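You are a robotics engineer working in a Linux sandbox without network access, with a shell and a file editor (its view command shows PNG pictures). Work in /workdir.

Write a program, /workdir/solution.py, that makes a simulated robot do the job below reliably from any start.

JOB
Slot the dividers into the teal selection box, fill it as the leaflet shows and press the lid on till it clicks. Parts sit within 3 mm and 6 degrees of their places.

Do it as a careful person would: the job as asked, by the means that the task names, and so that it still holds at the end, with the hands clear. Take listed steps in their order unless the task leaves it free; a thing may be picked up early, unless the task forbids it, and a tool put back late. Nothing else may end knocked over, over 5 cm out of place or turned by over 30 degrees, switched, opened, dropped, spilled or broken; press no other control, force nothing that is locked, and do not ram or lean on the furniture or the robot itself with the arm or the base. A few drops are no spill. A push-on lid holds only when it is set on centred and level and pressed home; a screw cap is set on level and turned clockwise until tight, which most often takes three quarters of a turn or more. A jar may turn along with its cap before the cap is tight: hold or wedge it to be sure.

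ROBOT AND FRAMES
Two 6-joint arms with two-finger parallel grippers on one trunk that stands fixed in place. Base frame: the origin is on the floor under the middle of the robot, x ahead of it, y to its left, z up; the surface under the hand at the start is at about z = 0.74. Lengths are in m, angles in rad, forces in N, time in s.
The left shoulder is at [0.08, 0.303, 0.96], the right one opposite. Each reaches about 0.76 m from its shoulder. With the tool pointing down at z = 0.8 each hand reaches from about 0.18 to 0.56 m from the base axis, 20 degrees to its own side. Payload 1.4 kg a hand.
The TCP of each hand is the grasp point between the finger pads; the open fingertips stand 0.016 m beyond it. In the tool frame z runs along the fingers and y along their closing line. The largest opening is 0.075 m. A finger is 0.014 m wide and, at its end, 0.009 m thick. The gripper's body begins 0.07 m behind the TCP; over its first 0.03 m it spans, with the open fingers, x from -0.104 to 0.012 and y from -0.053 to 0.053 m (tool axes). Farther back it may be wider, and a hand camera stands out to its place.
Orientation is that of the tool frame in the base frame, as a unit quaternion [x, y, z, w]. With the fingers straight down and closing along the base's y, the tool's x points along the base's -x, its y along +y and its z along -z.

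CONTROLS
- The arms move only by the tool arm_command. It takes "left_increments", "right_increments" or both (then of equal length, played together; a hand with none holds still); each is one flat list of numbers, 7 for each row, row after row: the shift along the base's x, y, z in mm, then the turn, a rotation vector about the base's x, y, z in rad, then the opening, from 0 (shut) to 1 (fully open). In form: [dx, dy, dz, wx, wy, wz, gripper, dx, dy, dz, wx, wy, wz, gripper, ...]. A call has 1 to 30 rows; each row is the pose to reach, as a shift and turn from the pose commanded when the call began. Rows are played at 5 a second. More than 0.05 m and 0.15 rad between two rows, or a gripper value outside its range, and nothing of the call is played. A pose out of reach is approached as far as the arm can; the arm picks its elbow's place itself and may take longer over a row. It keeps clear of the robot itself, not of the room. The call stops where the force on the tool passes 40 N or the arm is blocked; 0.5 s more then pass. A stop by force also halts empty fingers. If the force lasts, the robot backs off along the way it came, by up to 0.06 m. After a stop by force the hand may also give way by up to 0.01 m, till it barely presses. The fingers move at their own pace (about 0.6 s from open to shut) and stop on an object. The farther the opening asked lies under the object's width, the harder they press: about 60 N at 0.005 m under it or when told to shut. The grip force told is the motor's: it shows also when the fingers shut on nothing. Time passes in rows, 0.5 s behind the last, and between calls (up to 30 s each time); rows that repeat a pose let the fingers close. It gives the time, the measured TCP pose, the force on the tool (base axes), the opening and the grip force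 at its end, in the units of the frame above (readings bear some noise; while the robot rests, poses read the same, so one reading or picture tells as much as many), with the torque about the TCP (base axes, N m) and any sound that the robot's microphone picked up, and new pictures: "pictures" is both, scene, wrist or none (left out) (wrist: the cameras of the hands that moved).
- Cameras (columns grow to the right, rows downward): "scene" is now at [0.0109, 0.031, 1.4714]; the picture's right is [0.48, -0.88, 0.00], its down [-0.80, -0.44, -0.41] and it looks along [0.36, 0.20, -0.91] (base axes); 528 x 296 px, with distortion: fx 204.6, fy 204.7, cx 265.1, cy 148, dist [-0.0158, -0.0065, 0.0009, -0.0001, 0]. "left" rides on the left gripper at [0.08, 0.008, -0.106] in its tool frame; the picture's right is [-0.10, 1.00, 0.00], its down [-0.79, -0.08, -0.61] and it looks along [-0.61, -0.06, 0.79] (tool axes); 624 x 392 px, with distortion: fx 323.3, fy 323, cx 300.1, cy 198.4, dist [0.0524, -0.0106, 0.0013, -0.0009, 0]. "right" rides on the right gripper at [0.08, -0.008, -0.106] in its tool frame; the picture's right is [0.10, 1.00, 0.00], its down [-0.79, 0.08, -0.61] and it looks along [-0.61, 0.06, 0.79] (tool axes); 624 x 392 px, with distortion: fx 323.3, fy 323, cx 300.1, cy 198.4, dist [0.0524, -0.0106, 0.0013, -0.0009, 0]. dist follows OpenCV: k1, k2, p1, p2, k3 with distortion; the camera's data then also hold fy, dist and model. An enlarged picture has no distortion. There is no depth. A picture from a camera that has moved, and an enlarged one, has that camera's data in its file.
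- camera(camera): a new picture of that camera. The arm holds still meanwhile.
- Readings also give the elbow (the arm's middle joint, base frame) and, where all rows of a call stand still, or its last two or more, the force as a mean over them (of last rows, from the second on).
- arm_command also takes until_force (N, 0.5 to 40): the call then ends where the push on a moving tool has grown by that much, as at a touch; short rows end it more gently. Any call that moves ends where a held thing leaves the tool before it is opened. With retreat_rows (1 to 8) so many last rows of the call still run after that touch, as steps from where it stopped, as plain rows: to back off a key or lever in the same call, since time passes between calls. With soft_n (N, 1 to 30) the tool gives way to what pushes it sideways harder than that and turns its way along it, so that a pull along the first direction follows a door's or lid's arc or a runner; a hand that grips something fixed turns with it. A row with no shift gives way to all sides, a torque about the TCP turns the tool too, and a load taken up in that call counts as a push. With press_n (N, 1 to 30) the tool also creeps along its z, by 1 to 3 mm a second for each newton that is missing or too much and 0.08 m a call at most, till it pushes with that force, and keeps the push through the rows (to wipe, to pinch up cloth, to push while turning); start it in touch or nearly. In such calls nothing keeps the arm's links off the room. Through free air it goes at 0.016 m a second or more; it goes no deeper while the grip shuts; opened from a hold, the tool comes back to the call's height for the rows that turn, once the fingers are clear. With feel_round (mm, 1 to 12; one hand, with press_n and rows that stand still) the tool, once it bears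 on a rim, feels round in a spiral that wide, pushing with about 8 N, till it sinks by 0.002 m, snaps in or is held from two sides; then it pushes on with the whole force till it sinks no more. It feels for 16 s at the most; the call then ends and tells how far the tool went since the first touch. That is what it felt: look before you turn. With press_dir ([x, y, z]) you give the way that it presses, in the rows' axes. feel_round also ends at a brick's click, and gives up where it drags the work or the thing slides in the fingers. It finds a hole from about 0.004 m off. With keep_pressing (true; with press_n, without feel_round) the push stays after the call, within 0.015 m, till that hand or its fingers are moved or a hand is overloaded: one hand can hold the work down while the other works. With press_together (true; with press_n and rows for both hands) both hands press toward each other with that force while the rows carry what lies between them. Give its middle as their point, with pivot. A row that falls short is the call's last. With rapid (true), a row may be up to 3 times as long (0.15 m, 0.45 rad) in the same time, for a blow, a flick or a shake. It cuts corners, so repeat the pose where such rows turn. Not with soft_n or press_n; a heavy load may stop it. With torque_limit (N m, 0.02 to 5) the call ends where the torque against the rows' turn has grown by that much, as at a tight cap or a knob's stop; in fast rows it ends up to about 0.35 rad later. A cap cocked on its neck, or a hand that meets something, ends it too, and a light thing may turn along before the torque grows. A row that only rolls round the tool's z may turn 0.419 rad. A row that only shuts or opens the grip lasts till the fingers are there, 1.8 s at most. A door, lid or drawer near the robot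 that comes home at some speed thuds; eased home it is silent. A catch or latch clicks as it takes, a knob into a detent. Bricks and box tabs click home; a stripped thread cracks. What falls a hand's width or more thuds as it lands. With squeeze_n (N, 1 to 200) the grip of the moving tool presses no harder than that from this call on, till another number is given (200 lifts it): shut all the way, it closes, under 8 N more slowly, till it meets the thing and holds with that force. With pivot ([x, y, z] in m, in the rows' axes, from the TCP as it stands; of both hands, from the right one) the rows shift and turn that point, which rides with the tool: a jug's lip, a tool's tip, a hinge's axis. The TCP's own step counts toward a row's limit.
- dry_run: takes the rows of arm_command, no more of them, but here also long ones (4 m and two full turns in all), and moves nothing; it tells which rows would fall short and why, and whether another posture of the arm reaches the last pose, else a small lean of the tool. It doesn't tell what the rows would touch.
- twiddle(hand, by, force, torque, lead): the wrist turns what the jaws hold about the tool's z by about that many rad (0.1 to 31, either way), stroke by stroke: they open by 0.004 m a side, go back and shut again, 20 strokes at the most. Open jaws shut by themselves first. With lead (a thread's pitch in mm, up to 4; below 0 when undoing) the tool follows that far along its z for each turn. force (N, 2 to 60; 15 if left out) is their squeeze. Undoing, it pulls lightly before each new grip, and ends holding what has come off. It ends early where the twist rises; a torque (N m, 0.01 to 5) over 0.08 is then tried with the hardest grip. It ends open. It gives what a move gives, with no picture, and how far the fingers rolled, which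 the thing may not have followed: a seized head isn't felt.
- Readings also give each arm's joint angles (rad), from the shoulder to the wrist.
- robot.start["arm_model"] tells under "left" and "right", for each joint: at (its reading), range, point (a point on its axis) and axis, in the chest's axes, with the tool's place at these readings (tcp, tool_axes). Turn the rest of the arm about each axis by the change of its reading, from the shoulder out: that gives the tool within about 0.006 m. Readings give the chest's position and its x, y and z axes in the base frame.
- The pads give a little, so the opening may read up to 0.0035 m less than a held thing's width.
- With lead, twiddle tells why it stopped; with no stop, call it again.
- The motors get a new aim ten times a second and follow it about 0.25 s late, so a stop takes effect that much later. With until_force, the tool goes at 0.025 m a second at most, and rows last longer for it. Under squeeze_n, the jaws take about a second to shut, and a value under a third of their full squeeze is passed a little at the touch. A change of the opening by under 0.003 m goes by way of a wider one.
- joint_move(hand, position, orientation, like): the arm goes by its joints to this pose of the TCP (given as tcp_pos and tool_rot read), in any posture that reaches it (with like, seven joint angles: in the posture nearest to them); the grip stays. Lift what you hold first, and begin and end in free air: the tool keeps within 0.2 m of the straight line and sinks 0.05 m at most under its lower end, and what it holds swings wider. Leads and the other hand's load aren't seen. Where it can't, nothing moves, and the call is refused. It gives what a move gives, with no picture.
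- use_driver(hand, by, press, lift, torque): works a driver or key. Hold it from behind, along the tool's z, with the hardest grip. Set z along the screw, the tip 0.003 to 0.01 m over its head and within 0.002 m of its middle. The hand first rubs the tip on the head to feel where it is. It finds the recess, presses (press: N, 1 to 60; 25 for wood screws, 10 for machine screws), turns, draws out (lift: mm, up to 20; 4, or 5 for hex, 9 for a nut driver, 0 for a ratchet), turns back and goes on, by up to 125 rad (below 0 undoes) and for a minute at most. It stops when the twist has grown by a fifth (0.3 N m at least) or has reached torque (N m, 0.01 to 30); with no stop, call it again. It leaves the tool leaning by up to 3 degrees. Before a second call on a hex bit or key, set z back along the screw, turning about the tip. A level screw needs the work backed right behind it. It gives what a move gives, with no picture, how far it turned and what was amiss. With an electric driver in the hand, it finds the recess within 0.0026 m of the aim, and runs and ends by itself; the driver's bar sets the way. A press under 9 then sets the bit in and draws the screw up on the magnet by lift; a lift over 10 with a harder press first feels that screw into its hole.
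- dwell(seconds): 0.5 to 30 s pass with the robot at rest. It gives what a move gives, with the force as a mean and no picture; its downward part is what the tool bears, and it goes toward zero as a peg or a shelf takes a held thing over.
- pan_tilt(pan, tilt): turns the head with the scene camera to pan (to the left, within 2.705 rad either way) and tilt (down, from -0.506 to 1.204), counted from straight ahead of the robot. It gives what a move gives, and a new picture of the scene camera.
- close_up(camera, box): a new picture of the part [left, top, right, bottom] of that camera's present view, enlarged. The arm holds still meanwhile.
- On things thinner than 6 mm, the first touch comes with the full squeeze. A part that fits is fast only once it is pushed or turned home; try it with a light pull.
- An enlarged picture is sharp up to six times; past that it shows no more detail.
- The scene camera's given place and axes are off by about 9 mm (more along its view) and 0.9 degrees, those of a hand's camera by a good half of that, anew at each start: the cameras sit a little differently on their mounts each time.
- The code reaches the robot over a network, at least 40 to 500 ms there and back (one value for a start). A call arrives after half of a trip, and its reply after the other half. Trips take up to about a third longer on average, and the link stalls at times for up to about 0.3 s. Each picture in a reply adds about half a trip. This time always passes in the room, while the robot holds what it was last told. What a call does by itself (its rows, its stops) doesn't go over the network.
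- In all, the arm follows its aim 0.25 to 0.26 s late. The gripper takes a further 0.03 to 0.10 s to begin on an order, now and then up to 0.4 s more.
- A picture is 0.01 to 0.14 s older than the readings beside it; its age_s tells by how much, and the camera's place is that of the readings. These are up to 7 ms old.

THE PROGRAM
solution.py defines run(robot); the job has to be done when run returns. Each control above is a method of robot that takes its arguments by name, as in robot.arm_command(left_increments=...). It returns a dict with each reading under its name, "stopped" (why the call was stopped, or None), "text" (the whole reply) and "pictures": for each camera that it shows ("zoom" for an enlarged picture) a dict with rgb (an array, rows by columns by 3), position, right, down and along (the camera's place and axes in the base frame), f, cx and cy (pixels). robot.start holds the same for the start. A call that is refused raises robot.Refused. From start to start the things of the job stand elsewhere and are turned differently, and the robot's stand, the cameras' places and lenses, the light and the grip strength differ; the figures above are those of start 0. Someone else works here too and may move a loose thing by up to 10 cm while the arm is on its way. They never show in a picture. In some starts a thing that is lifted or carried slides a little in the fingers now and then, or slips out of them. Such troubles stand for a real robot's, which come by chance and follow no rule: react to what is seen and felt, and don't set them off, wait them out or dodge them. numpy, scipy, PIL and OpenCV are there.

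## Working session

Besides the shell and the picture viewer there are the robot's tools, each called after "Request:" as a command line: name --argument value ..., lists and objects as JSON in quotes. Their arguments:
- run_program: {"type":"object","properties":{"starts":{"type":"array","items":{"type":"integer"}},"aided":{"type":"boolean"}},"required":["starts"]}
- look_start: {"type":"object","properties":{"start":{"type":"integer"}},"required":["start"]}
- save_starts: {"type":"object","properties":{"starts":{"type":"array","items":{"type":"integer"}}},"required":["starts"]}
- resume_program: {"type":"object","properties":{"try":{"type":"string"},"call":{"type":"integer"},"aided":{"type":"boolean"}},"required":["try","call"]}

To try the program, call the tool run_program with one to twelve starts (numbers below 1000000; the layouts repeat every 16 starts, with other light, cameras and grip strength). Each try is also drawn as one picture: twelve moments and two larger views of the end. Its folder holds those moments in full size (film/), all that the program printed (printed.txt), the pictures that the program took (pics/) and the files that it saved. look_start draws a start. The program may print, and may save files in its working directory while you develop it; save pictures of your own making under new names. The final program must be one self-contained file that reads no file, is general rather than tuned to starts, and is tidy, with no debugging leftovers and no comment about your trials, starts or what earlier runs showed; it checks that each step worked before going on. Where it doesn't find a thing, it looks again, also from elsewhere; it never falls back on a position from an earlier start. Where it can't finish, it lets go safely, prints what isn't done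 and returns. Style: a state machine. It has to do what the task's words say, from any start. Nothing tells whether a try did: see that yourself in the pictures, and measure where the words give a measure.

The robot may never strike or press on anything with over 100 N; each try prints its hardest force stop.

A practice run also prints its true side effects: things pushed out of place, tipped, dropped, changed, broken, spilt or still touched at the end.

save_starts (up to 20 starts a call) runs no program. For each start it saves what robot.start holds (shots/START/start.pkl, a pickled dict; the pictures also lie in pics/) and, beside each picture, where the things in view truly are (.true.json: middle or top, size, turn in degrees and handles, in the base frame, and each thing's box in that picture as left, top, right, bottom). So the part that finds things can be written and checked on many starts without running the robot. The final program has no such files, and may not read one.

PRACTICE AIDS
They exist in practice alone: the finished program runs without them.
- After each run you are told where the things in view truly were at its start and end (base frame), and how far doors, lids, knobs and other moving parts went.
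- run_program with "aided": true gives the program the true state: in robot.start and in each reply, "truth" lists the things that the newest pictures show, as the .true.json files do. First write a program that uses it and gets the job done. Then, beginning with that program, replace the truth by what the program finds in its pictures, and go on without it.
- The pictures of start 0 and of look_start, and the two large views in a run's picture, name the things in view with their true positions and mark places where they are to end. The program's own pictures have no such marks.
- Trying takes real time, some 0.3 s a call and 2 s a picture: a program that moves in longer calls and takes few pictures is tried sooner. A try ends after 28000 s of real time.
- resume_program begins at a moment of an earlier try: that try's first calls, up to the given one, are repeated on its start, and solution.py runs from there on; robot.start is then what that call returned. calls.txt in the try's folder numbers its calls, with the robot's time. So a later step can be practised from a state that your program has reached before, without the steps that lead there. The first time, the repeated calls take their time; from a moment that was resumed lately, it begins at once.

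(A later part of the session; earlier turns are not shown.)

```bash
cd /workdir; cat s/d_arm.py s/y_dbg.py
```

```text
# ---------------------------------------------------------------- the arms

JOINTS = [0, 1, 3, 4, 5, 6]
FRICTION = np.array([8.5, 26, 23, 24, 20, 15]) * 1e-3
BACKLASH = np.array([3, 1, 0, 2, 3, 1.6]) * 1e-3
WANDER = 2.5e-3
PLATE_EDGE, PLATE_TOP = 0.171, 0.856


class Halted(Exception):
    """The robot stopped a move before its end."""


def hand_parts(opening):
    """Points that outline the fingers, the gripper's body, the wrist and the camera, in the tool's frame."""
    def block(xs, ys, zs):
        return np.array([[x, y, z] for x in xs for y in ys for z in zs]) * MM

    half = opening / 2 / MM
    fingers = [np.concatenate([block((7, -8 - 0.9 * (16 - z)), (side * half, side * (half + 3 + 0.38 * (16 - z))), [z])
                               for z in range(16, -71, -8)]) for side in (-1, 1)]
    body = min(half + 35, 53)
    return fingers + [block((12, -104), (-body, body), (-75, -105)),
                      block((-6, -82), (-36, 36), (-105, -230)),
                      block((66, 108), (-26, 26), (-94, -138)),
                      np.r_[block([88], (-16, 16), [-120]), block([0], (-16, 16), [-200])]]


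BULK = np.clip(np.concatenate(hand_parts(60 * MM)), [-1, -58 * MM, -1], [1, 58 * MM, 1])
HAND_SKIN = np.concatenate([*hand_parts(51 * MM), *(np.linspace(a, b, 7) for part in hand_parts(51 * MM)
                                                    for a, b in combinations(part[:12], 2))])


def clearance(T):
    """How far a hand at a pose keeps from the plate that carries the arms."""
    points = apply(T, BULK)
    return np.min(points[points[:, 2] < PLATE_TOP, 0], initial=1.0) - PLATE_EDGE


class Chain:
    """An arm's kinematics as the motors read them."""

    def __init__(self, start, side):
        model, chest = start["arm_model"][side], np.array(start["chest position"])
        self.home = np.array(model["at"])[JOINTS]
        self.points = np.array(model["point"])[JOINTS] + chest
        self.axes = unit(np.array(model["axis"], float)[JOINTS])
        self.limits = np.array(model["range"])[JOINTS]
        self.tool = frame(model["tcp"] + chest, Rotation.from_matrix(np.array(model["tool_axes"]).T).as_matrix())

    def forward(self, q):
        """The tool's pose and its Jacobian."""
        R, p, axes, points = np.eye(3), np.zeros(3), [], []
        for axis, point, angle in zip(self.axes, self.points, q - self.home):
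            axes.append(R @ axis)
            points.append(R @ point + p)
            R = R @ turn(axis * angle)
            p = points[-1] - R @ point
        T = frame(p, R) @ self.tool
        return T, np.vstack([np.cross(axes, T[:3, 3] - points).T, np.transpose(axes)])

    def seed(self, T):
        heading = np.arctan2(*(T[1::-1, 3] - self.points[0, 1::-1]))
        return np.array([heading, 1.0, 1.2, 0.9, np.pi / 2, wrap(heading - np.arctan2(-T[0, 1], T[1, 1]))])

    def solve(self, T, q=None):
        q = self.seed(T) if q is None else q.copy()
        for _ in range(25):
            F, J = self.forward(q)
            miss = np.r_[T[:3, 3] - F[:3, 3], turn_vector(T[:3, :3] @ F[:3, :3].T)]
            if np.abs(miss).max() < 1e-5:
                break
            step = np.linalg.solve(J.T @ J + 1e-5 * np.eye(6), J.T @ miss)
            q += step * min(1, 0.4 / np.abs(step).max())
        return np.r_[q[:5], wrap(q[5])]


class Arm:
    """One arm. A Kalman filter, fed by the hand's camera, tells where the tool truly is for a
    reading. Moves lead each joint by its friction and droop, which are learnt on the way."""

    def __init__(self, robot, side):
        self.robot, self.side = robot, side
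        self.chain = Chain(robot.start, side)
        self.leads = np.array([-FRICTION, FRICTION])
        self.snaps = 0
        self.read(robot.start)
        self.aim = None
        self.opening = FULL_OPENING
        self.sense = np.zeros(6)
        tool = frame(robot.start[side + "_tcp_pos"], Rotation.from_quat(robot.start[side + "_tool_rot"]).as_matrix())
        self.mount = inverse(tool) @ View(robot.start["pictures"][side]).pose
        # Errors: joint zeros, their passing part, backlash, droop, the arm's foot and the tool.
        self.errors = np.r_[np.zeros(12), -BACKLASH, np.zeros(18)]
        self.doubt = spread([0.03] * 6, [WANDER] * 6, [0.0015] * 6, [0.03] * 6,
                            [0.015] * 3, [0.025] * 3, [0.002] * 3, [0.01] * 3)
        self.last_look = self.q

    def read(self, reply):
        self.q = np.array(reply[self.side + "_joint angles"])[JOINTS]
        self.width = reply[self.side + "_grip_width"]
        self.pinch = reply[self.side + "_finger_force"]
        self.torque = np.array(reply[self.side + "_ft_torque"])
        self.snaps += "snap" in reply.get("text", "")
        self.force = np.array(reply[self.side + "_contact_force"])  #DBG

    # -- where the tool truly is

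    def model(self, q, sense):
        """The tool's true pose at a reading, and its derivative by the errors."""
        lever = self.chain.forward(q)[1][2]
        terms = np.hstack([np.eye(6), np.eye(6), np.diag(sense), np.diag(lever)])
        T, J = self.chain.forward(q + terms @ self.errors[:24])
        foot = self.chain.points[0]
        T = frame(foot) @ from_twist(self.errors[24:30]) @ frame(-foot) @ T @ from_twist(self.errors[30:])
        by_foot = np.eye(6)
        by_foot[:3, 3:] = -skew(T[:3, 3] - foot)
        return T, np.hstack([J @ terms, by_foot, np.kron(np.eye(2), T[:3, :3])])

    @property
    def pose(self):
        return self.model(self.q, self.sense)[0]

    def joints_for(self, T, sense=np.zeros(6), q=None, rounds=3):
        q = self.chain.solve(T) if q is None else q
        for _ in range(rounds):
            q = self.chain.solve(T @ inverse(self.model(q, sense)[0]) @ self.chain.forward(q)[0], q)
        return q

    def strain(self, T):
        """A cost for a pose, which grows as the elbow stretches and is infinite out of reach."""
        q = self.joints_for(T, rounds=1)
        slack = np.min([q - self.chain.limits[:, 0], self.chain.limits[:, 1] - q])
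        miss = np.abs(to_twist(inverse(T) @ self.model(q, np.zeros(6))[0])).max()
        if miss > 0.015 or slack < 0.06 or q[2] < 0.7 or clearance(self.chain.forward(q)[0]) < 0:
            return np.inf
        return 1.2 * max(0.0, 1.15 - q[2]) + 3 * max(0.0, 0.9 - q[2])

    def reaches(self, T):
        return self.strain(T) < np.inf

    # -- seeing

    def look(self):
        view = View(self.robot.camera(camera=self.side)["pictures"][self.side])
        view.reading = (self.q, self.sense.copy())
        view.pose = self.pose @ self.mount
        self.hide_hand(view, self.width)
        return view

    def hide_hand(self, view, width):
        view.hidden[:] = 0
        eye = inverse(self.mount)
        edges = finger_edges(width)
        for finger in (edges[:3], edges[3:]):
            points = np.concatenate([edge.points for edge in finger])
            inner = np.c_[np.full(2, FINGER_FRONT * MM), np.full(2, points[-1, 1]), [FINGER_TIP, -0.05]]
            base = [FINGER_FRONT * MM, points[-1, 1] + np.sign(points[-1, 1]) * 34 * MM, -0.07]
            for part in (points[points[:, 2] > -0.008], np.r_[points[points[:, 2] < 0.0], [base]]):
                view.hide(apply(eye, np.r_[part, inner]), 4)
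        view.hidden[int(0.8 * view.size[1]):] = 1

    def hide_in(self, view):
        """Mark this hand in another camera's view."""
        for points in hand_parts(self.width):
            view.hide(apply(inverse(view.pose) @ self.pose, points), 2)

    def find_mount(self, views):
        """Place the camera on the hand by the open fingers' outline in the mean of some pictures."""
        mean = View({**views[0].picture, "rgb": np.mean([view.rgb for view in views], 0)})
        mean.hidden[int(0.79 * mean.size[1]):] = 1
        edges = finger_edges(FULL_OPENING)
        points = np.concatenate([e.points for e in edges])
        side = np.concatenate([e.outward[:, 1] for e in edges])
        slope = cv2.Sobel(cv2.GaussianBlur(mean.rgb.mean(2), (0, 0), 2), cv2.CV_32F, 1, 0)
        shifts = np.stack(np.meshgrid(*[steps_to(24 * MM, 1.5 * MM)] * 3), -1).reshape(-1, 3)
        eye = inverse(self.mount)
        uv = mean.project(apply(eye, points + shifts[:, None]))
        votes = np.clip(map_coordinates(slope, [uv[..., 1], uv[..., 0]], order=0, mode="nearest") * side, -20, 60)
        guesses = [eye @ frame(shift) for shift in shifts[np.argsort(-votes.sum(1))[:5]]]
        fit = best_fit(mean, lambda _: edges, eye, spread([6 * MM] * 3, [0.008] * 3), guesses, (6, 4, 2.5, 2))
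        dbg("mount", self.side, fit.shift * 1000, "share %.2f" % fit.share)  #DBG
        if fit.share > 0.7:
            self.mount = inverse(fit.T)
        return fit.share > 0.7

    def measure(self, view, pose, model, free, least, guesses=(None,), reaches=REACHES):
        """Fit a thing that is expected at `pose`, give or take the covariance `free`.
        A good fit also corrects the arm's errors. Returns the thing's pose, or None."""
        q, sense = view.reading
        fade = np.ones(36)
        fade[6:12] = np.exp(-np.linalg.norm(q - self.last_look) / 0.3)
        self.errors, self.last_look = self.errors * fade, q
        self.doubt = self.doubt * np.outer(fade, fade) + np.diag(1 - fade ** 2) * WANDER ** 2
        tool, H = self.model(q, sense)
        carry = np.eye(6)
        carry[:3, 3:] = -skew(pose[:3, 3] - tool[:3, 3])
        H = np.kron(np.eye(2), pose[:3, :3].T) @ carry @ H
        doubt = H @ self.doubt @ H.T + free + spread([0.15 * MM] * 3, [0.0015] * 3)
        fit = best_fit(view, model, inverse(tool @ self.mount) @ pose, doubt, guesses, reaches)
        self.last_fit = fit  #DBG
        if fit.share < least or fit.surprise > 8:
            return None
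        gain = self.doubt @ H.T @ np.linalg.inv(doubt)
        self.errors = self.errors - gain @ fit.shift
        self.doubt = self.doubt - gain @ (doubt - fit.doubt) @ gain.T
        view.pose = self.model(q, sense)[0] @ self.mount
        return pose @ from_twist(free @ np.linalg.solve(doubt, fit.shift))

    # -- moving

    def resync(self):
        """Command the pose that is read, so that the commanded pose is known again."""
        self.aim = self.chain.forward(self.q)[0]
        with suppress(self.robot.Refused):
            self.read(self.robot.joint_move(hand=self.side, position=self.aim[:3, 3].tolist(),
                                            orientation=Rotation.from_matrix(self.aim[:3, :3]).as_quat().tolist(),
                                            like=np.insert(self.q, 2, 0).tolist()))

    def play(self, aims, opening=None, **options):
        """Play joint aims, one a row."""
        if opening is not None:
            self.opening = opening
        if self.aim is None:
            self.resync()
        rows, last = [], self.aim
        for q in aims:
            T = self.chain.forward(q)[0]
            T[0, 3] -= min(clearance(T), 0.0)
            shift, spin = T[:3, 3] - last[:3, 3], turn_vector(T[:3, :3] @ last[:3, :3].T)
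            parts = int(max(np.linalg.norm(shift) / 0.048, np.linalg.norm(spin) / 0.145)) + 1
            for part in np.arange(1, parts + 1) / parts:
                rows.append(frame(last[:3, 3] + shift * part, turn(spin * part) @ last[:3, :3]))
            last = T
        for first in range(0, len(rows), 30):
            batch = rows[first:first + 30]
            numbers = [np.r_[(T[:3, 3] - self.aim[:3, 3]) / MM, turn_vector(T[:3, :3] @ self.aim[:3, :3].T),
                             np.clip(self.opening / FULL_OPENING, 0, 1)] for T in batch]
            reply = self.robot.arm_command(**{self.side + "_increments": np.ravel(numbers).tolist()},
                                           pictures="none", **options)
            self.read(reply)
            self.aim = batch[-1]
            dbg_reply(self, reply)  #DBG
            if reply["stopped"] or "approached as far" in reply["text"]:
                self.aim = None
                raise Halted(reply["stopped"] or "out of reach")

    def lead(self, sense):
        """By how much the aims must lead the readings for the joints to slide in a sense."""
        return self.leads.mean(0) + sense * np.ptp(self.leads, axis=0) / 2

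    def follow(self, path, rate, hold=1, **options):
        """Make the joints follow a path of readings; learn at a rate from where they end."""
        path = np.array(path)
        steps = gaussian_filter1d(np.diff(np.r_[[self.q], path], axis=0), 0.8, axis=0, mode="nearest")
        senses = np.clip(steps * len(path) / 0.002, -1, 1)
        for sense in senses:
            self.sense = np.where(np.abs(sense) > 0.9, np.sign(sense), self.sense)
        aims = list(path + self.lead(senses))
        self.play(aims + aims[-1:] * hold, **options)
        nominal = np.array([-FRICTION, FRICTION])
        self.leads += rate * (path[-1] - self.q) * (senses[-1] * [[-1], [1]] > 0.9)
        self.leads = nominal + np.clip(self.leads - nominal, -0.9 * FRICTION, 0.9 * FRICTION)
        dbg("follow", self.side, (self.q - path[-1]) * 1000, "leads", np.round(self.leads * 1000).astype(int).tolist(), lvl=3)  #DBG

    def go(self, T, pace=0.03, **options):
        """Move to a true pose, to within a few millimetres. The joints turn evenly, and so does the height change."""
        goal = self.joints_for(T)
        ends = [self.chain.forward(q)[0] for q in (self.q, goal)]
        count = int(max(np.linalg.norm(ends[1][:3, 3] - ends[0][:3, 3]), np.abs(goal - self.q).max() / 3) / pace) + 2
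        path = []
        for part in np.arange(1, count + 1) / count:
            part = (part + np.sin(np.pi * part / 2) ** 2) / 2
            q = self.q + (goal - self.q) * part
            between = self.chain.forward(q)[0]
            between[2, 3] = ends[0][2, 3] + (ends[1][2, 3] - ends[0][2, 3]) * part
            path.append(self.chain.solve(between, q))
        self.follow(path, 0.3, **options)

    def line(self, T, pace=0.003, rate=0.6, **options):
        """Move the tool slowly along a straight line to a true pose."""
        start = self.pose
        gap = to_twist(inverse(start) @ T)
        count = int(max(np.linalg.norm(gap[:3]), 0.1 * np.linalg.norm(gap[3:])) / pace) + 2
        change = self.joints_for(T, self.sense, self.q) - self.q
        sense = np.where(np.abs(change) > 0.004, np.sign(change), self.sense)
        path, q = [], self.q
        for part in np.arange(1, count + 1) / count:
            q = self.joints_for(start @ from_twist(gap * part), sense, q, rounds=2)
            path.append(q)
        self.follow(path, rate, **options)

    def trim(self, T, within=0.5 * MM, most=20 * MM):
        """Take up a small miss in x, y and heading with the wrist, whose joints slip in the finest steps."""
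        for attempt in range(6):
            pose, J = self.model(self.q, self.sense)
            miss = np.r_[(T - pose)[:2, 3], turn_vector(T[:3, :3] @ pose[:3, :3].T)[2]]
            dbg("trim", miss * 1000, lvl=3)  #DBG
            if not within * (1 + attempt / 5) < np.linalg.norm(miss * [1, 1, 0.07]) < most:
                break
            step = np.r_[0, 0, 0, np.linalg.solve(J[np.ix_([0, 1, 5], [3, 4, 5])], miss)]
            sense = np.where(np.abs(step) > 0.0015, np.sign(step), self.sense)
            step = (step - self.errors[12:18] * (sense - self.sense)) * (np.abs(step) > 0.0015)
            self.follow([self.q + np.sign(step) * np.maximum(0.85 * np.abs(step), 0.002)], 0.7, hold=2)

    def grip(self, opening, rows=4, **options):
        """Work the fingers, or press, with the joints at ease."""
        self.play([self.q + self.lead(0)] * rows, opening, **options)

    def shut(self, grip):
        """Close the fingers, and wait till they rest on what is between them."""
        for attempt in range(7):
            before = self.width
            with suppress(Halted):
                self.grip(grip.stop, 3, squeeze_n=grip.squeeze + 0.1 * max(0, attempt - 1))
                dbg("clasp %.1f/%.1f" % (self.width * 1000, self.pinch), lvl=2)  #DBG
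                if abs(self.width - before) < 0.4 * MM and self.width < grip.most:
                    return

    def clasp(self, grip):
        """Take hold. A light hold is taken afresh, as a harder squeeze would come in a jerk that crushes cake."""
        self.shut(grip)
        for _ in range(3):
            if not grip.light < self.width < grip.most:
                break
            self.grip(self.width + 12 * MM, 3)
            self.shut(grip)

    def holds(self, grip):
        return grip.least < self.width < grip.most + 3 * MM and (self.width > grip.stop + 1.5 * MM or self.pinch > 1.5)


import pickle, os, time
np.set_printoptions(precision=1, suppress=True, linewidth=200)
DBG = dict(level=0, n=0, draw=True, call=0, log=[])
def dbg(*a, lvl=1):
    s = ' '.join(str(x) for x in a)
    with open('dbg.txt', 'a') as f: f.write('%d %s\n' % (DBG['call'], s))
    if lvl <= DBG['level']: print(DBG['call'], s)
def dbg_reply(arm, r):
    extra = [l for l in r['text'].split('\n') if not l.startswith(('left_', 'right_', 'chest', 'head', 'clock', 'left joints', 'right joints', 'truth'))]
    if extra or r['stopped']: dbg('  !', r['stopped'], extra)
def dbg_fit(view, fit, model):
    if not DBG['draw']: return
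    im = np.clip(view.rgb[..., ::-1], 0, 255).astype(np.uint8).copy()
    im[view.hidden > 0] = im[view.hidden > 0] * 0.8 + np.array([0, 0, 20])
    im = cv2.resize(im, None, fx=2, fy=2, interpolation=cv2.INTER_CUBIC)
    for e in model(inverse(fit.T)[:3, 3]):
        if not len(e.points): continue
        for p in view.project(apply(fit.T, e.points)):
            cv2.circle(im, tuple(np.round(p * 2 + 0.5).astype(int).tolist()), 1, (0, 0, 255), -1)
        P, h, a, n = trace(view, fit.T, e, 2)
        m = np.abs(np.sum((view.project(apply(fit.T, P)) - h) * a, 1)) < 1
        for p in h[m]:
            cv2.circle(im, tuple(np.round(p * 2 + 0.5).astype(int).tolist()), 1, (0, 255, 0), -1)
    DBG['n'] += 1
    cv2.putText(im, 'share %.2f n %d' % (fit.share, fit.count), (5, 760), 0, 0.8, (0, 255, 255), 2)
    cv2.imwrite('fit%03d_%03d.jpg' % (DBG['call'], DBG['n']), im, [cv2.IMWRITE_JPEG_QUALITY, 80])
def dbg_keep(tag, **k):
    DBG['log'].append((DBG['call'], tag, pickle.loads(pickle.dumps(k))))
class Counted:
    def __init__(s, r): s._r = r; s.truth = {}
    def __getattr__(s, n):
        f = getattr(s._r, n)
        if not callable(f) or isinstance(f, type): return f
        def g(**k):
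            DBG['call'] += 1
            r = f(**k)
            if 'left_finger_force' in r or 'right_finger_force' in r: s.last = r
            return r
        return g
def dbg_save():
    pickle.dump(DBG['log'], open('keep.pkl', 'wb'))
def dbg_state(job):
    d = dict(job.__dict__); d.pop('robot'); d['move'] = None; d['holding'] = False; d['scene'] = (job.scene.picture, job.scene.pose)
    d['arms'] = [{k: v for k, v in a.__dict__.items() if k not in ('robot', 'chain', 'last_fit')} | {'chain': a.chain.__dict__} for a in job.arms]
    d['busy'] = job.busy and job.busy.side
    d['loose'] = [(p.kind.name, p.pose) for p in job.known() if p in job.loose]; d['placed'] = [(LEAFLET.index(p), m.arm.side, m.place, m.pitch, m.pick) for p, m in job.placed.items()]; d['audited'] = set(); d['fresh_start'] = None
    pickle.dump(d, open('state%03d.pkl' % DBG['call'], 'wb'))
def dbg_resume(robot, path):
    d = pickle.load(open(path, 'rb')); job = Job.__new__(Job); job.__dict__.update(d); job.robot = robot; job.arms = []
    for a in d['arms']:
        arm = Arm.__new__(Arm); arm.__dict__.update(a); arm.robot = robot; arm.chain = Chain.__new__(Chain); arm.chain.__dict__.update(a['chain']); arm.aim = None
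        job.arms.append(arm)
    r = robot.dwell(seconds=0.5)
    for arm in job.arms: arm.read(r)
    job.busy = next((a for a in job.arms if a.side == d['busy']), None)
    job.scene = View(d['scene'][0]); job.scene.pose = d['scene'][1]
    kinds = {p.kind.name: p.kind for p in LEAFLET}
    job.loose = [Part(kinds[n], T) for n, T in d['loose']]; job.placed = {}; job.__dict__.setdefault('vacant', []); job.fresh_start = job.survey
    for e in d['placed']:
        i, side, place, pitch, pick = (*e, e[2])[:5]
        m = Move(job.arms[side == 'right'], LEAFLET[i], pick, place, pitch); m.goal = LEAFLET[i]; job.placed[LEAFLET[i]] = m
    return job

def dbg_run(job, state):
    import traceback
    try:
        job.run(state)
    except Exception as e:
        dbg(traceback.format_exc()); print('CRASH', repr(e), traceback.extract_tb(e.__traceback__)[-1][1:3])
    dbg_save()
```

```bash
cd /workdir; sed -n 1,480p s/e_job.py
```

```text
# ---------------------------------------------------------------- planning a move

class Move:
    """How one arm is to take a part to a place. `hold` is the part's pose in the tool's frame;
    `pick` and `place` are the part's poses, turned so that the fingers close along their y."""

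    def __init__(self, arm, part, pick, place, pitch, *depth):
        self.arm, self.part, self.kind = arm, part, part.kind
        self.pick, self.place, self.pitch = pick, place, pitch
        self.hold = inverse(part.kind.hand_on(pitch, *depth))
        self.warp, self.match = np.eye(4), 1.0
        self.goal, self.draw = None, 0.0
        self.give, self.nudged = 2.5 * MM, np.zeros(3)

    def hand_at(self, pose):
        return pose @ inverse(self.hold)

    def over_pick(self):
        """The part's pose with the hand at its aiming height, from where the fingers come down along its sides."""
        return frame(unit(Z - self.pick[2, 1] * self.pick[:3, 1]) * self.kind.hover) @ self.pick

    @property
    def held(self):
        return self.arm.pose @ self.hold

    @property
    def righting(self):
        return isinstance(self.kind, Tumbled)

    @property
    def looks(self):
        return self.kind.model(racked=True) if self.kind in DIVIDERS else self.kind.model()

    def held_looks(self, **options):
        return self.kind.model(width=self.arm.width + MM, **options) if self.kind in BROWNIES else self.kind.model()

    @property
    def askew(self):
        """Whether the part has turned in the fingers."""
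        return abs(to_twist(self.hold @ self.kind.hand_on(self.pitch))[4]) > 0.1

    @property
    def gripped(self):
        return self.arm.holds(self.kind.grip)


def crowding(kind, pick, others):
    """How far the open fingers come within 6 mm of other brownies, or would catch one behind the part."""
    out = kind.wide / 2 + 4 * MM
    tips = apply(pick, [[x * MM, side * out, 0] for x in (-20, -7, 7) for side in (-1, 1)] + [[28 * MM, 0, 0]])
    gaps = [np.abs(apply(inverse(other.pose), tips)[:, :2]).max(1).min() - BROWNIE / 2
            for other in others if other.kind in BROWNIES]
    return max(0.0, 6 * MM - min(gaps, default=1.0))


def sits_well(pose, place, within):
    twist = to_twist(inverse(place) @ pose)
    return np.linalg.norm(twist[:2]) < within and abs(twist[5]) < 0.07


def short_of(kind, hold, place, box):
    """How far above its place a part is let go, so that the fingertips stay out of narrow gaps."""
    if kind not in BROWNIES:
        return 0.0
    by_wall = np.abs(apply(inverse(box) @ place, [Y * BROWNIE / 2, -Y * BROWNIE / 2])[:, :2]).max() > 65 * MM
    tips = apply(inverse(box) @ place @ inverse(hold), [[x * MM, 0, FINGER_TIP] for x in (4, -8)])[:, 2].min()
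    return max(MM, (3 * MM if by_wall else DIVIDER_TOP + 4 * MM) - tips)


def plan_move(arms, parts, loose, place, box):
    """The easiest way to bring one of some parts to a place, or None. The first arm is preferred."""
    kind, best = parts[0].kind, (np.inf, None)
    for pitch in np.arange(0, 0.75, 0.1):
        hand = kind.hand_on(pitch)
        for rank, arm in enumerate(arms):
            def strain(pose):
                low = arm.strain(pose @ hand)
                return low if low == np.inf else max(low, arm.strain(raised(pose @ hand, 0.055)))

            basis = pitch + 2 * max(0.0, pitch - 0.35) + 0.25 * rank
            if basis + 30 * min(short_of(kind, inverse(hand), place @ T, box) for T in kind.turns) >= best[0]:
                continue
            places = [(short_of(kind, inverse(hand), place @ T, box), place @ T) for T in kind.turns]
            places = [(30 * short + strain(raised(T, short)), short, T) for short, T in places]
            least = basis + min(cost for cost, _, _ in places)
            for part in parts:
                others = [other for other in loose if other is not part]
                for pick in (part.pose @ T for T in kind.turns):
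                    cost = 100 * crowding(kind, pick, others) + 0.1 * part.distance(box)
                    if least + cost < best[0]:
                        cost += basis + strain(pick)
                        for place_cost, short, T in places:
                            total = cost + place_cost + 0.03 * abs(wrap(yaw_of(T) - yaw_of(pick)))
                            if total < best[0]:
                                best = (total, Move(arm, part, pick, T, pitch))
    return best[1]


def plan_draw(arms, loose, box, most):
    """A move that draws the rack away from the robot, if a divider stands too near it to be taken."""
    racked = sorted((part for part in loose if part.kind in DIVIDERS), key=lambda part: part.pose[0, 3])
    if not racked:
        return None
    arm = min(arms, key=lambda arm: abs(arm.chain.points[0, 1] - racked[0].pose[1, 3]))
    grips = [racked[0].pose @ T @ racked[0].kind.hand_on(0) for T in racked[0].kind.turns]
    need = next((s for s in np.arange(0, 60, 2) * MM if any(arm.reaches(frame(X * s) @ T) for T in grips)), 0.0)
    for part in racked[1:] if need > 0 and most > MM else []:
        move = plan_move([arm], [part], loose, frame(X * min(need + 6 * MM, most)) @ part.pose, box)
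        if move is not None:
            move.draw = move.place[0, 3] - move.pick[0, 3]
            return move
    return None


def blocks_of(box, parts):
    """What a hand must keep above, as poses of top faces with their sizes: the jig, the box's walls and some parts."""
    walls = [(box @ level(normal * (BOX_HALF - RIM_RADIUS), np.pi / 2 * normal[1]), (2 * RIM_RADIUS, 2 * BOX_HALF))
             for normal in SIDES]
    return [(raised(box, -25 * MM), (0.21, 0.21)), *walls, *((part.pose, part.kind.size[:2]) for part in parts)]


def crampedness(hand, blocks):
    """A cost for a hand's pose, which grows as it nears the blocks or the table and fast once it touches them."""
    points = apply(hand, HAND_SKIN)
    points = points[points[:, 2] < BOX_TOP + 10 * MM]
    floor = TABLE + 6 * MM + np.clip(0.5 * (np.linalg.norm(points - hand[:3, 3], axis=1) - 50 * MM), 0, 25 * MM)
    for pose, size in blocks:
        over = np.all(np.abs(apply(inverse(pose), points)[:, :2]) < np.divide(size, 2) + 2 * MM, 1)
        floor[over] = np.maximum(floor[over], pose[2, 3])
    gap = np.min(points[:, 2] - floor, initial=1.0)
    return 50 * max(0.0, 6 * MM - gap) + 500 * max(0.0, -gap)


def plan_righting(arms, part, spots, blocks):
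    """A move that sets a fallen brownie down on one of some spots, upright or handier for the next turn; or None."""
    kind, pitches, best = part.kind, steps_to(0.7, 0.1), (np.inf, None)
    stands = [level(spot + Z * BROWNIE_HEIGHT, yaw) for yaw in np.arange(16) * np.pi / 8 for spot in spots]
    for arm in arms:
        def effort(hand):
            low = arm.strain(hand)
            return low if low == np.inf else max(low, arm.strain(raised(hand, 0.06))) + crampedness(hand, blocks)

        ends = np.array([[effort(T @ kind.hand_on(pitch)) for T in stands] for pitch in pitches])
        # Left tilted, it must be gripped next with the hand leaning far towards its top, either way round.
        sequels = [0, *(np.minimum(ends[near], np.roll(ends[far], len(stands) // 2)).clip(0, 9) + 3
                        for near, far in ((1, -2), (-2, 1)))]
        for pick in (part.pose @ T for T in kind.turns if abs((part.pose @ T)[2, 1]) < 0.7):
            lying = np.arctan2(-pick[2, 0], pick[2, 2])
            for pitch, shallow in product(pitches, (0, 0.5, 1)):
                depth = shallow * (6 * MM - 1 / np.abs(turn(Y * (lying + pitch))[2] / HALVES).max())
                cost = effort(pick @ kind.hand_on(lying + pitch, depth)) - 50 * depth + abs(pick[2, 1]) + 0.3 * pitch ** 2
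                for end, end_costs in zip(pitches, ends):
                    tilt = wrap(lying + pitch - end)
                    lean, quarters = abs(wrap(tilt, np.pi / 2)), round(tilt / (np.pi / 2))
                    totals = end_costs + sequels[np.sign(quarters)] + 3 * (abs(quarters) > 1)
                    total = totals.min() + cost + 0.3 * end ** 2 + 8 * lean ** 3 + lean
                    if total < best[0] and lean < 0.5:
                        stand = stands[totals.argmin()]
                        place = stand @ frame(CORE, turn(Y * tilt)) @ frame(-CORE)
                        sunk = stand[2, 3] - BROWNIE_HEIGHT - apply(place, kind.corners)[:, 2].min()
                        best = (total, Move(arm, part, pick, raised(place, sunk + MM), lying + pitch, depth))
                        DBG['plan'] = 'cost %.1f lying %.2f pitch %.1f>%.1f yaw %.1f>%.1f tilt %.2f depth %d pick %.1f roll %.2f' % (total, lying, pitch, end, np.arctan2(-pick[0, 1], pick[1, 1]), yaw_of(stand), tilt, depth * 1000, cost, pick[2, 1])  #DBG
    return best[1]


def plan_looks(arms, point):
    """An arm, and two poses from which its camera sees a point from different sides."""
    def vantages(arm):
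        leaning = ([hand_down(point, yaw, pitch) @ frame(-Z * 0.09) for pitch in (0, 0.25, 0.5)] for yaw in steps_to(1.2, 0.4))
        return [T for poses in leaning for T in islice(filter(arm.reaches, poses), 1)]

    arm, poses = max(((arm, vantages(arm)) for arm in arms), key=lambda choice: len(choice[1]))
    return arm, poses[:1] + poses[1:][-1:]


# ---------------------------------------------------------------- the job

WORK_AREA = np.array([0.13, -0.56]), np.array([0.68, 0.58])
BOX_PLAY = spread([0.4 * MM] * 2, 0.1 * MM, [0.001] * 2, 0.003)
KNOB_IN_FINGERS = spread(4 * MM, 0.4 * MM, 3 * MM, 0.03, 0.03, 0.001)
DIVIDER_IN_FINGERS = spread(0.2 * MM, 0.3 * MM, 0.3 * MM, 0.01, 0.003, 0.01)
BROWNIE_IN_FINGERS = spread(3 * MM, 0.5 * MM, 3 * MM, 0.015, 0.08, 0.03)
MOST_TRIES = 6
MOST_DRAW = 48 * MM


class Job:
    """The state machine. Each state is a method that returns the next state, or None at the end."""

    def __init__(self, robot):
        self.robot = robot
        self.arms = [Arm(robot, side) for side in ("left", "right")]
        self.busy = None
        self.anchor = self.box = self.scene = self.scene_fix = None
        self.loose, self.placed, self.audited, self.vacant = [], {}, set(), []
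        self.fresh_start = self.find_box
        self.move = None
        self.holding = False
        self.drawn = 0.0
        self.tries = Counter()

    def run(self, state):
        while state is not None:
            dbg("--", state.__name__, lvl=2)  #DBG
            try:
                state = state()
            except (Halted, self.robot.Refused):
                dbg("HALTED in", state.__name__, __import__('sys').exc_info()[1])  #DBG
                state = self.recover

    # -- helpers

    @property
    def goal(self):
        return next((place for place in LEAFLET if place not in self.placed), None)

    @property
    def unaccounted(self):
        """The kinds of brownie of which some are neither placed nor known to lie about."""
        wanted = Counter(place.kind for place in LEAFLET if place not in self.placed and place.kind in BROWNIES)
        return list(wanted - Counter(part.kind for part in self.loose))

    def known(self, kinds=(*DIVIDERS, *BROWNIES, LID), but=None):
        """The loose and the placed parts of some kinds."""
        placed = [Part(place.kind, self.box @ place.pose) for place in self.placed if place is not but]
        return [part for part in self.loose + placed if part.kind in kinds]

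    def again(self, what, most):
        """Count a try at something for the present place; whether there may be another."""
        self.tries[what] += 1
        return self.tries[what] <= most

    def park(self):
        """Take the arm that is at work away from the table."""
        arm = self.busy
        if arm is None:
            return
        if arm.pose[2, 3] < 0.86:
            arm.line(raised(arm.pose, 0.87 - arm.pose[2, 3]), 0.015, 0, hold=0)
        arm.go(hand_down([0.3, 0.45 if arm.side == "left" else -0.45, 1.1], 0, 0.5), 0.04)
        self.busy = None

    def engage(self, arm):
        """Let one arm have the table to itself."""
        if self.busy is not arm:
            self.park()
        self.busy = arm

    def release(self, opening=None):
        move, arm = self.move, self.move.arm
        arm.grip(opening or move.kind.parted, 4)
        self.holding = False
        arm.line(raised(arm.pose, 0.045), 0.008, 0, hold=0)
        arm.aim = None

    def zoom(self, point, times):
        half = self.scene.size / times / 2
        middle = np.clip(self.scene.pixels(point), half, self.scene.size - half)
        box = np.round(np.r_[middle - half, middle + half]).astype(int).tolist()
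        view = View(self.robot.close_up(camera="scene", box=box)["pictures"]["zoom"])
        view.pose = self.scene_fix @ view.pose
        return view

    def hide_contents(self, view, but=None):
        for place in self.placed:
            if place is not but and place.kind is not LID:
                view.hide(apply(inverse(view.pose) @ self.box @ place.pose, place.kind.corners), 2)

    def sight_box(self, arm, view, held=None, lidded=False):
        """Fit the box in a hand's view, which tells where that hand is. Returns whether it was seen."""
        bare = view.hidden.copy()
        self.hide_contents(view)
        if held is not None and not lidded:
            view.hide(apply(inverse(arm.mount) @ held.hold, held.kind.corners), 4)
        model, least = (partial(box_edges, tone=DUSKY), 0.3) if lidded else (box_edges, 0.5)
        box = arm.measure(view, self.anchor, model, BOX_PLAY, least, reaches=FAR_REACHES[1:] if lidded else REACHES)
        if box is None:
            dbg("box first", arm.last_fit.shift * 1000, "share %.2f" % arm.last_fit.share)  #DBG
            guesses = box_guesses(view, inverse(view.pose) @ self.anchor, 0.06)
            box = arm.measure(view, self.anchor, model, BOX_PLAY, least, guesses, FAR_REACHES)
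        view.hidden = bare
        dbg("box", arm.side, arm.last_fit.shift * 1000, "share %.2f n %d s %.1f" % (arm.last_fit.share, arm.last_fit.count, arm.last_fit.surprise), lvl=2 if box is not None else 1)  #DBG
        if box is not None:
            self.box = box
        return box is not None

    def head_on_box(self):
        """An enlarged view of the box from the head, placed by the box's edges."""
        view = self.zoom(self.box[:3, 3] + Z * 0.005, 4.5)
        for arm in self.arms:
            arm.hide_in(view)
        bare = view.hidden.copy()
        self.hide_contents(view)
        doubt = spread([0.7 * MM] * 3, [0.003] * 3)
        fit = best_fit(view, box_edges, inverse(view.pose) @ self.box, doubt, reaches=(4, 2.5, 2))
        if fit.share > 0.4:
            view.pose = self.box @ inverse(fit.T)
        dbg("head box", fit.shift * 1000, "share %.2f" % fit.share, lvl=2)  #DBG
        view.hidden = bare
        return view

    def head_on_table(self):
        self.park()
        shift = np.array([30, 70, 0]) * MM * (0, 1, -1)[(self.tries["search"] + 1) // 2 % 3]
        return [self.zoom(shift + [x, y, TABLE], 4) for x in (0.28, 0.5) for y in (-0.35, -0.11, 0.13, 0.39)]

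    def sight_tumbled(self, kind, pose, but=None):
        """Look from two sides for a brownie that lies any way up near a pose. Returns it, or None."""
        point = apply(pose, CORE)
        arm, vantages = plan_looks(self.arms, point)
        self.engage(arm)
        views = []
        for T in vantages:
            arm.go(T, opening=FULL_OPENING)
            views.append(arm.look())
        part, merit = find_tumbled(views, kind, point, self.known(BROWNIES, but), (-0.02, 0, 0.02))
        dbg_keep('tumbled', kind=kind.name, point=point, views=[(v.picture, v.pose, v.hidden) for v in views])  #DBG
        return part if merit > 1 else None

    def take_stock(self, views, low, high, kinds):
        """Replace what is known of the loose parts in the part of the table that some views show."""
        plan = Plan(views, TRAYED_TOP, np.maximum(low, WORK_AREA[0]), np.minimum(high, WORK_AREA[1]))
        finders = {find_brownies: BROWNIES, find_dividers: DIVIDERS, find_lid: [LID]}
        wanted = {place.kind for place in LEAFLET if place not in self.placed}
        for finder, its_kinds in finders.items():
            if wanted.intersection(kinds, its_kinds):
                found = [part for part in finder(plan, self.loose)
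                         if part.kind in wanted and (part.kind is LID or part.distance(self.box) > BOX_HALF * 1.2)]
                dbg("found", [(p.kind.name[:7], np.round(p.pose[:3, 3] * 1000).astype(int).tolist()) for p in found], lvl=2)  #DBG
                self.loose = found + [part for part in self.loose if part.kind not in its_kinds or not (
                    plan.covers(part) or any(part.kind is LID or part.distance(new.pose) < 15 * MM for new in found))]

    # -- states: getting to know the table

    def find_box(self):
        for arm in self.arms:
            self.engage(arm)
        self.park()
        for pan, tilt in ((0, 1.1), (0.3, 1.0), (-0.3, 1.0)):
            self.scene = View(self.robot.pan_tilt(pan=pan, tilt=tilt)["pictures"]["scene"])
            self.scene_fix = np.eye(4)
            rough = spot_box(Plan([self.scene], BOX_TOP, *WORK_AREA))
            if rough is None:
                continue
            view = self.zoom(rough[:3, 3], 4)
            expected = inverse(view.pose) @ rough
            doubt = spread([20 * MM] * 3, [0.015] * 2, 0.05)
            fits = [best_fit(view, box_edges, expected, doubt, [guess]) for guess in box_guesses(view, expected, 0.06)]
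            fit = max(fits, key=lambda fit: fit.count * teal_share(view, fit.T) ** 4)
            dbg("scene box", fit.shift * 1000, "share %.2f" % fit.share)  #DBG
            if fit.share > 0.7 and teal_share(view, fit.T) > 0.9:
                seen = view.pose @ fit.T
                self.anchor = self.box = level([*seen[:2, 3], BOX_TOP], yaw_of(seen))
                self.scene_fix = self.box @ inverse(seen)
                self.scene.pose = self.scene_fix @ self.scene.pose
                self.fresh_start = self.calibrate
                return self.calibrate
        return self.give_up

    def calibrate(self):
        """Let each hand see the box from several sides, to learn the errors of its arm and its camera."""
        for arm in self.arms:
            self.engage(arm)
            inward = 1 if arm.side == "right" else -1
            views = []
            for yaw, pitch, back, aside, up in ((20, 0, 0, 0, 100), (-25, 12, 30, -30, 70), (0, 0, -20, 30, 55),
                                                (50, 20, 40, 0, 90), (90, 0, 0, 30, 55), (100, 15, 30, -30, 100)):
                for lean in range(0, 45, 5):
                    T = hand_down(self.box[:3, 3] + Z * up * MM, inward * np.radians(yaw), np.radians(pitch + lean))
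                    T[:2, 3] += (unit(T[:2, 0]) * (back + 2 * lean) + T[:2, 1] * aside * inward) * MM
                    if arm.reaches(T):
                        arm.go(T, opening=FULL_OPENING)
                        views.append(arm.look())
                        break
            if not (arm.find_mount(views) and self.learn_errors(arm, views) >= 3):
                return self.calibrate if self.again("calibrate", 1) else self.give_up
        self.fresh_start = self.survey
        return self.survey

    def learn_errors(self, arm, views):
        """Fit the box in a hand's views, in two rounds. Returns in how many of them it was seen."""
        seen = []
        for view in views * 2:
            if view not in seen:
                arm.hide_hand(view, FULL_OPENING)
                expected = inverse(arm.model(*view.reading)[0] @ arm.mount) @ self.anchor
                guesses = [expected, *box_guesses(view, expected, 0.06 if seen else 0.15)]
                if arm.measure(view, self.anchor, box_edges, BOX_PLAY / 10, 0.72, guesses, FAR_REACHES) is not None:
                    seen.append(view)
                dbg("cal", arm.side, arm.last_fit.shift * 1000, "share %.2f s %.1f" % (arm.last_fit.share, arm.last_fit.surprise), lvl=2 if view in seen else 1)  #DBG
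        return len(seen)

    def survey(self):
        """Find the loose parts with the head's camera."""
        views, self.loose = self.head_on_table(), []
        self.take_stock(views, *WORK_AREA, (*DIVIDERS, *BROWNIES, LID))
        dbg("survey", [p.kind.name[:7] for p in self.loose])  #DBG
        return self.seek_fallen if self.vacant and self.unaccounted else self.choose

    def seek_fallen(self):
        """Look between the tray and the box, and in the box, for a brownie that has fallen over."""
        if not (self.unaccounted and self.again("fallen", 2 * MOST_TRIES)):
            return self.choose
        known = self.known(BROWNIES)
        ends = np.array([self.box[:3, 3], *self.vacant, *(part.pose[:3, 3] for part in known)])[:, :2]
        plan = Plan(self.head_on_table(), TABLE + 28 * MM, ends.min(0) - 0.11, ends.max(0) + 0.11)
        racked = [move.pick for move in self.placed.values() if move.kind in DIVIDERS]
        for kind in self.unaccounted:
            for lead in spot_tumbled(plan, TUMBLED[kind], known, racked)[:3]:
                part = self.sight_tumbled(lead.kind, lead.pose)
                if part is not None:
                    self.loose.append(part)
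                    return self.choose_righting
        return self.choose

    def sweep(self):
        """Look over the table with the hands' cameras for a part that the head doesn't see."""
        for y, yaw in ((0.38, 0.2), (0.14, 0.0), (0.2, -0.9), (-0.2, 0.9), (-0.14, 0.0), (-0.38, -0.2)):
            arm, T = self.arms[y < 0], hand_down([0.27, y, 0.93], yaw)
            if arm.reaches(T):
                self.engage(arm)
                arm.go(T, opening=FULL_OPENING)
                self.take_stock([arm.look()], *WORK_AREA, [self.goal.kind])
                if any(part.kind is self.goal.kind for part in self.loose):
                    break
        return self.choose

    # -- states: fetching a part

    def choose(self):
        goal = self.goal
        dbg_state(self)  #DBG
        due = {place for place in self.placed if place.kind not in DIVIDERS} - self.audited
        if due and (goal is None or goal.kind is LID):
            return self.audit
        if goal is None:
            return self.finish
        if not self.again("choose", 3 * MOST_TRIES):
            return self.give_up
        if self.vacant and self.unaccounted and self.again("count", 1):
            return self.survey
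        parts = [part for part in self.loose if part.kind is goal.kind]
        arms = self.arms if goal.kind in BROWNIES else self.arms[::-1]
        self.move = plan_draw(arms, self.loose, self.box, MOST_DRAW - self.drawn)
        if self.move is None and parts:
            self.move = plan_move(arms, parts, self.loose, self.box @ goal.pose, self.box)
        if self.move is None:
            dbg("no plan for", goal.kind.name, len(parts))  #DBG
            searches = (self.survey, self.seek_fallen, self.survey, self.sweep, self.seek_fallen, self.sweep)
            return searches[self.tries["search"] - 1] if self.again("search", len(searches)) else self.give_up
        dbg("== %d" % LEAFLET.index(goal), goal.kind.name, self.move.arm.side, self.move.pick[:3, 3] * 1000, "yaw %.0f>%.0f pitch %.1f" % (np.degrees(yaw_of(self.move.pick)), np.degrees(yaw_of(self.move.place)), self.move.pitch))  #DBG
        self.move.goal = goal
        return self.scout

    def choose_righting(self):
        """Plan to bring the fallen brownie to a place on the tray that another has left."""
        part = self.loose[-1]
        free = [spot for spot in self.vacant if all(other.distance(frame(spot)) > 52 * MM for other in self.known(BROWNIES))]
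        spots = sorted(free, key=lambda spot: part.distance(frame(spot)))[:3] or [np.r_[part.pose[:2, 3], TABLE + 3 * MM]]
        self.move = plan_righting(self.arms, part, spots, blocks_of(self.box, self.known()))
        dbg("== R", part.kind.name, self.move and (self.move.arm.side, DBG['plan']))  #DBG
        return self.choose if self.move is None else self.scout

    def scout(self):
        """Look at the part and its neighbours from a little way off."""
        move, arm = self.move, self.move.arm
        self.engage(arm)
        if move.righting:
            arm.go(raised(move.hand_at(move.over_pick()), 0.025), opening=move.kind.wide)
            return self.take_aim
        arm.go(move.hand_at(move.over_pick()) @ frame(-Z * 0.06), opening=move.kind.wide)
        middle = move.pick[:2, 3]
        self.take_stock([arm.look()], middle - 0.13, middle + 0.13, [move.kind])
        for part in self.loose:
            pick = part.kind.nearest(part.pose, move.pick)
            change = to_twist(inverse(move.pick) @ pick)
            if part.kind is move.kind and np.linalg.norm(change[:3]) < 15 * MM and np.linalg.norm(change[3:]) < 0.15:
                move.part, move.pick = part, pick
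                return self.take_aim
        dbg("scout: gone")  #DBG
```

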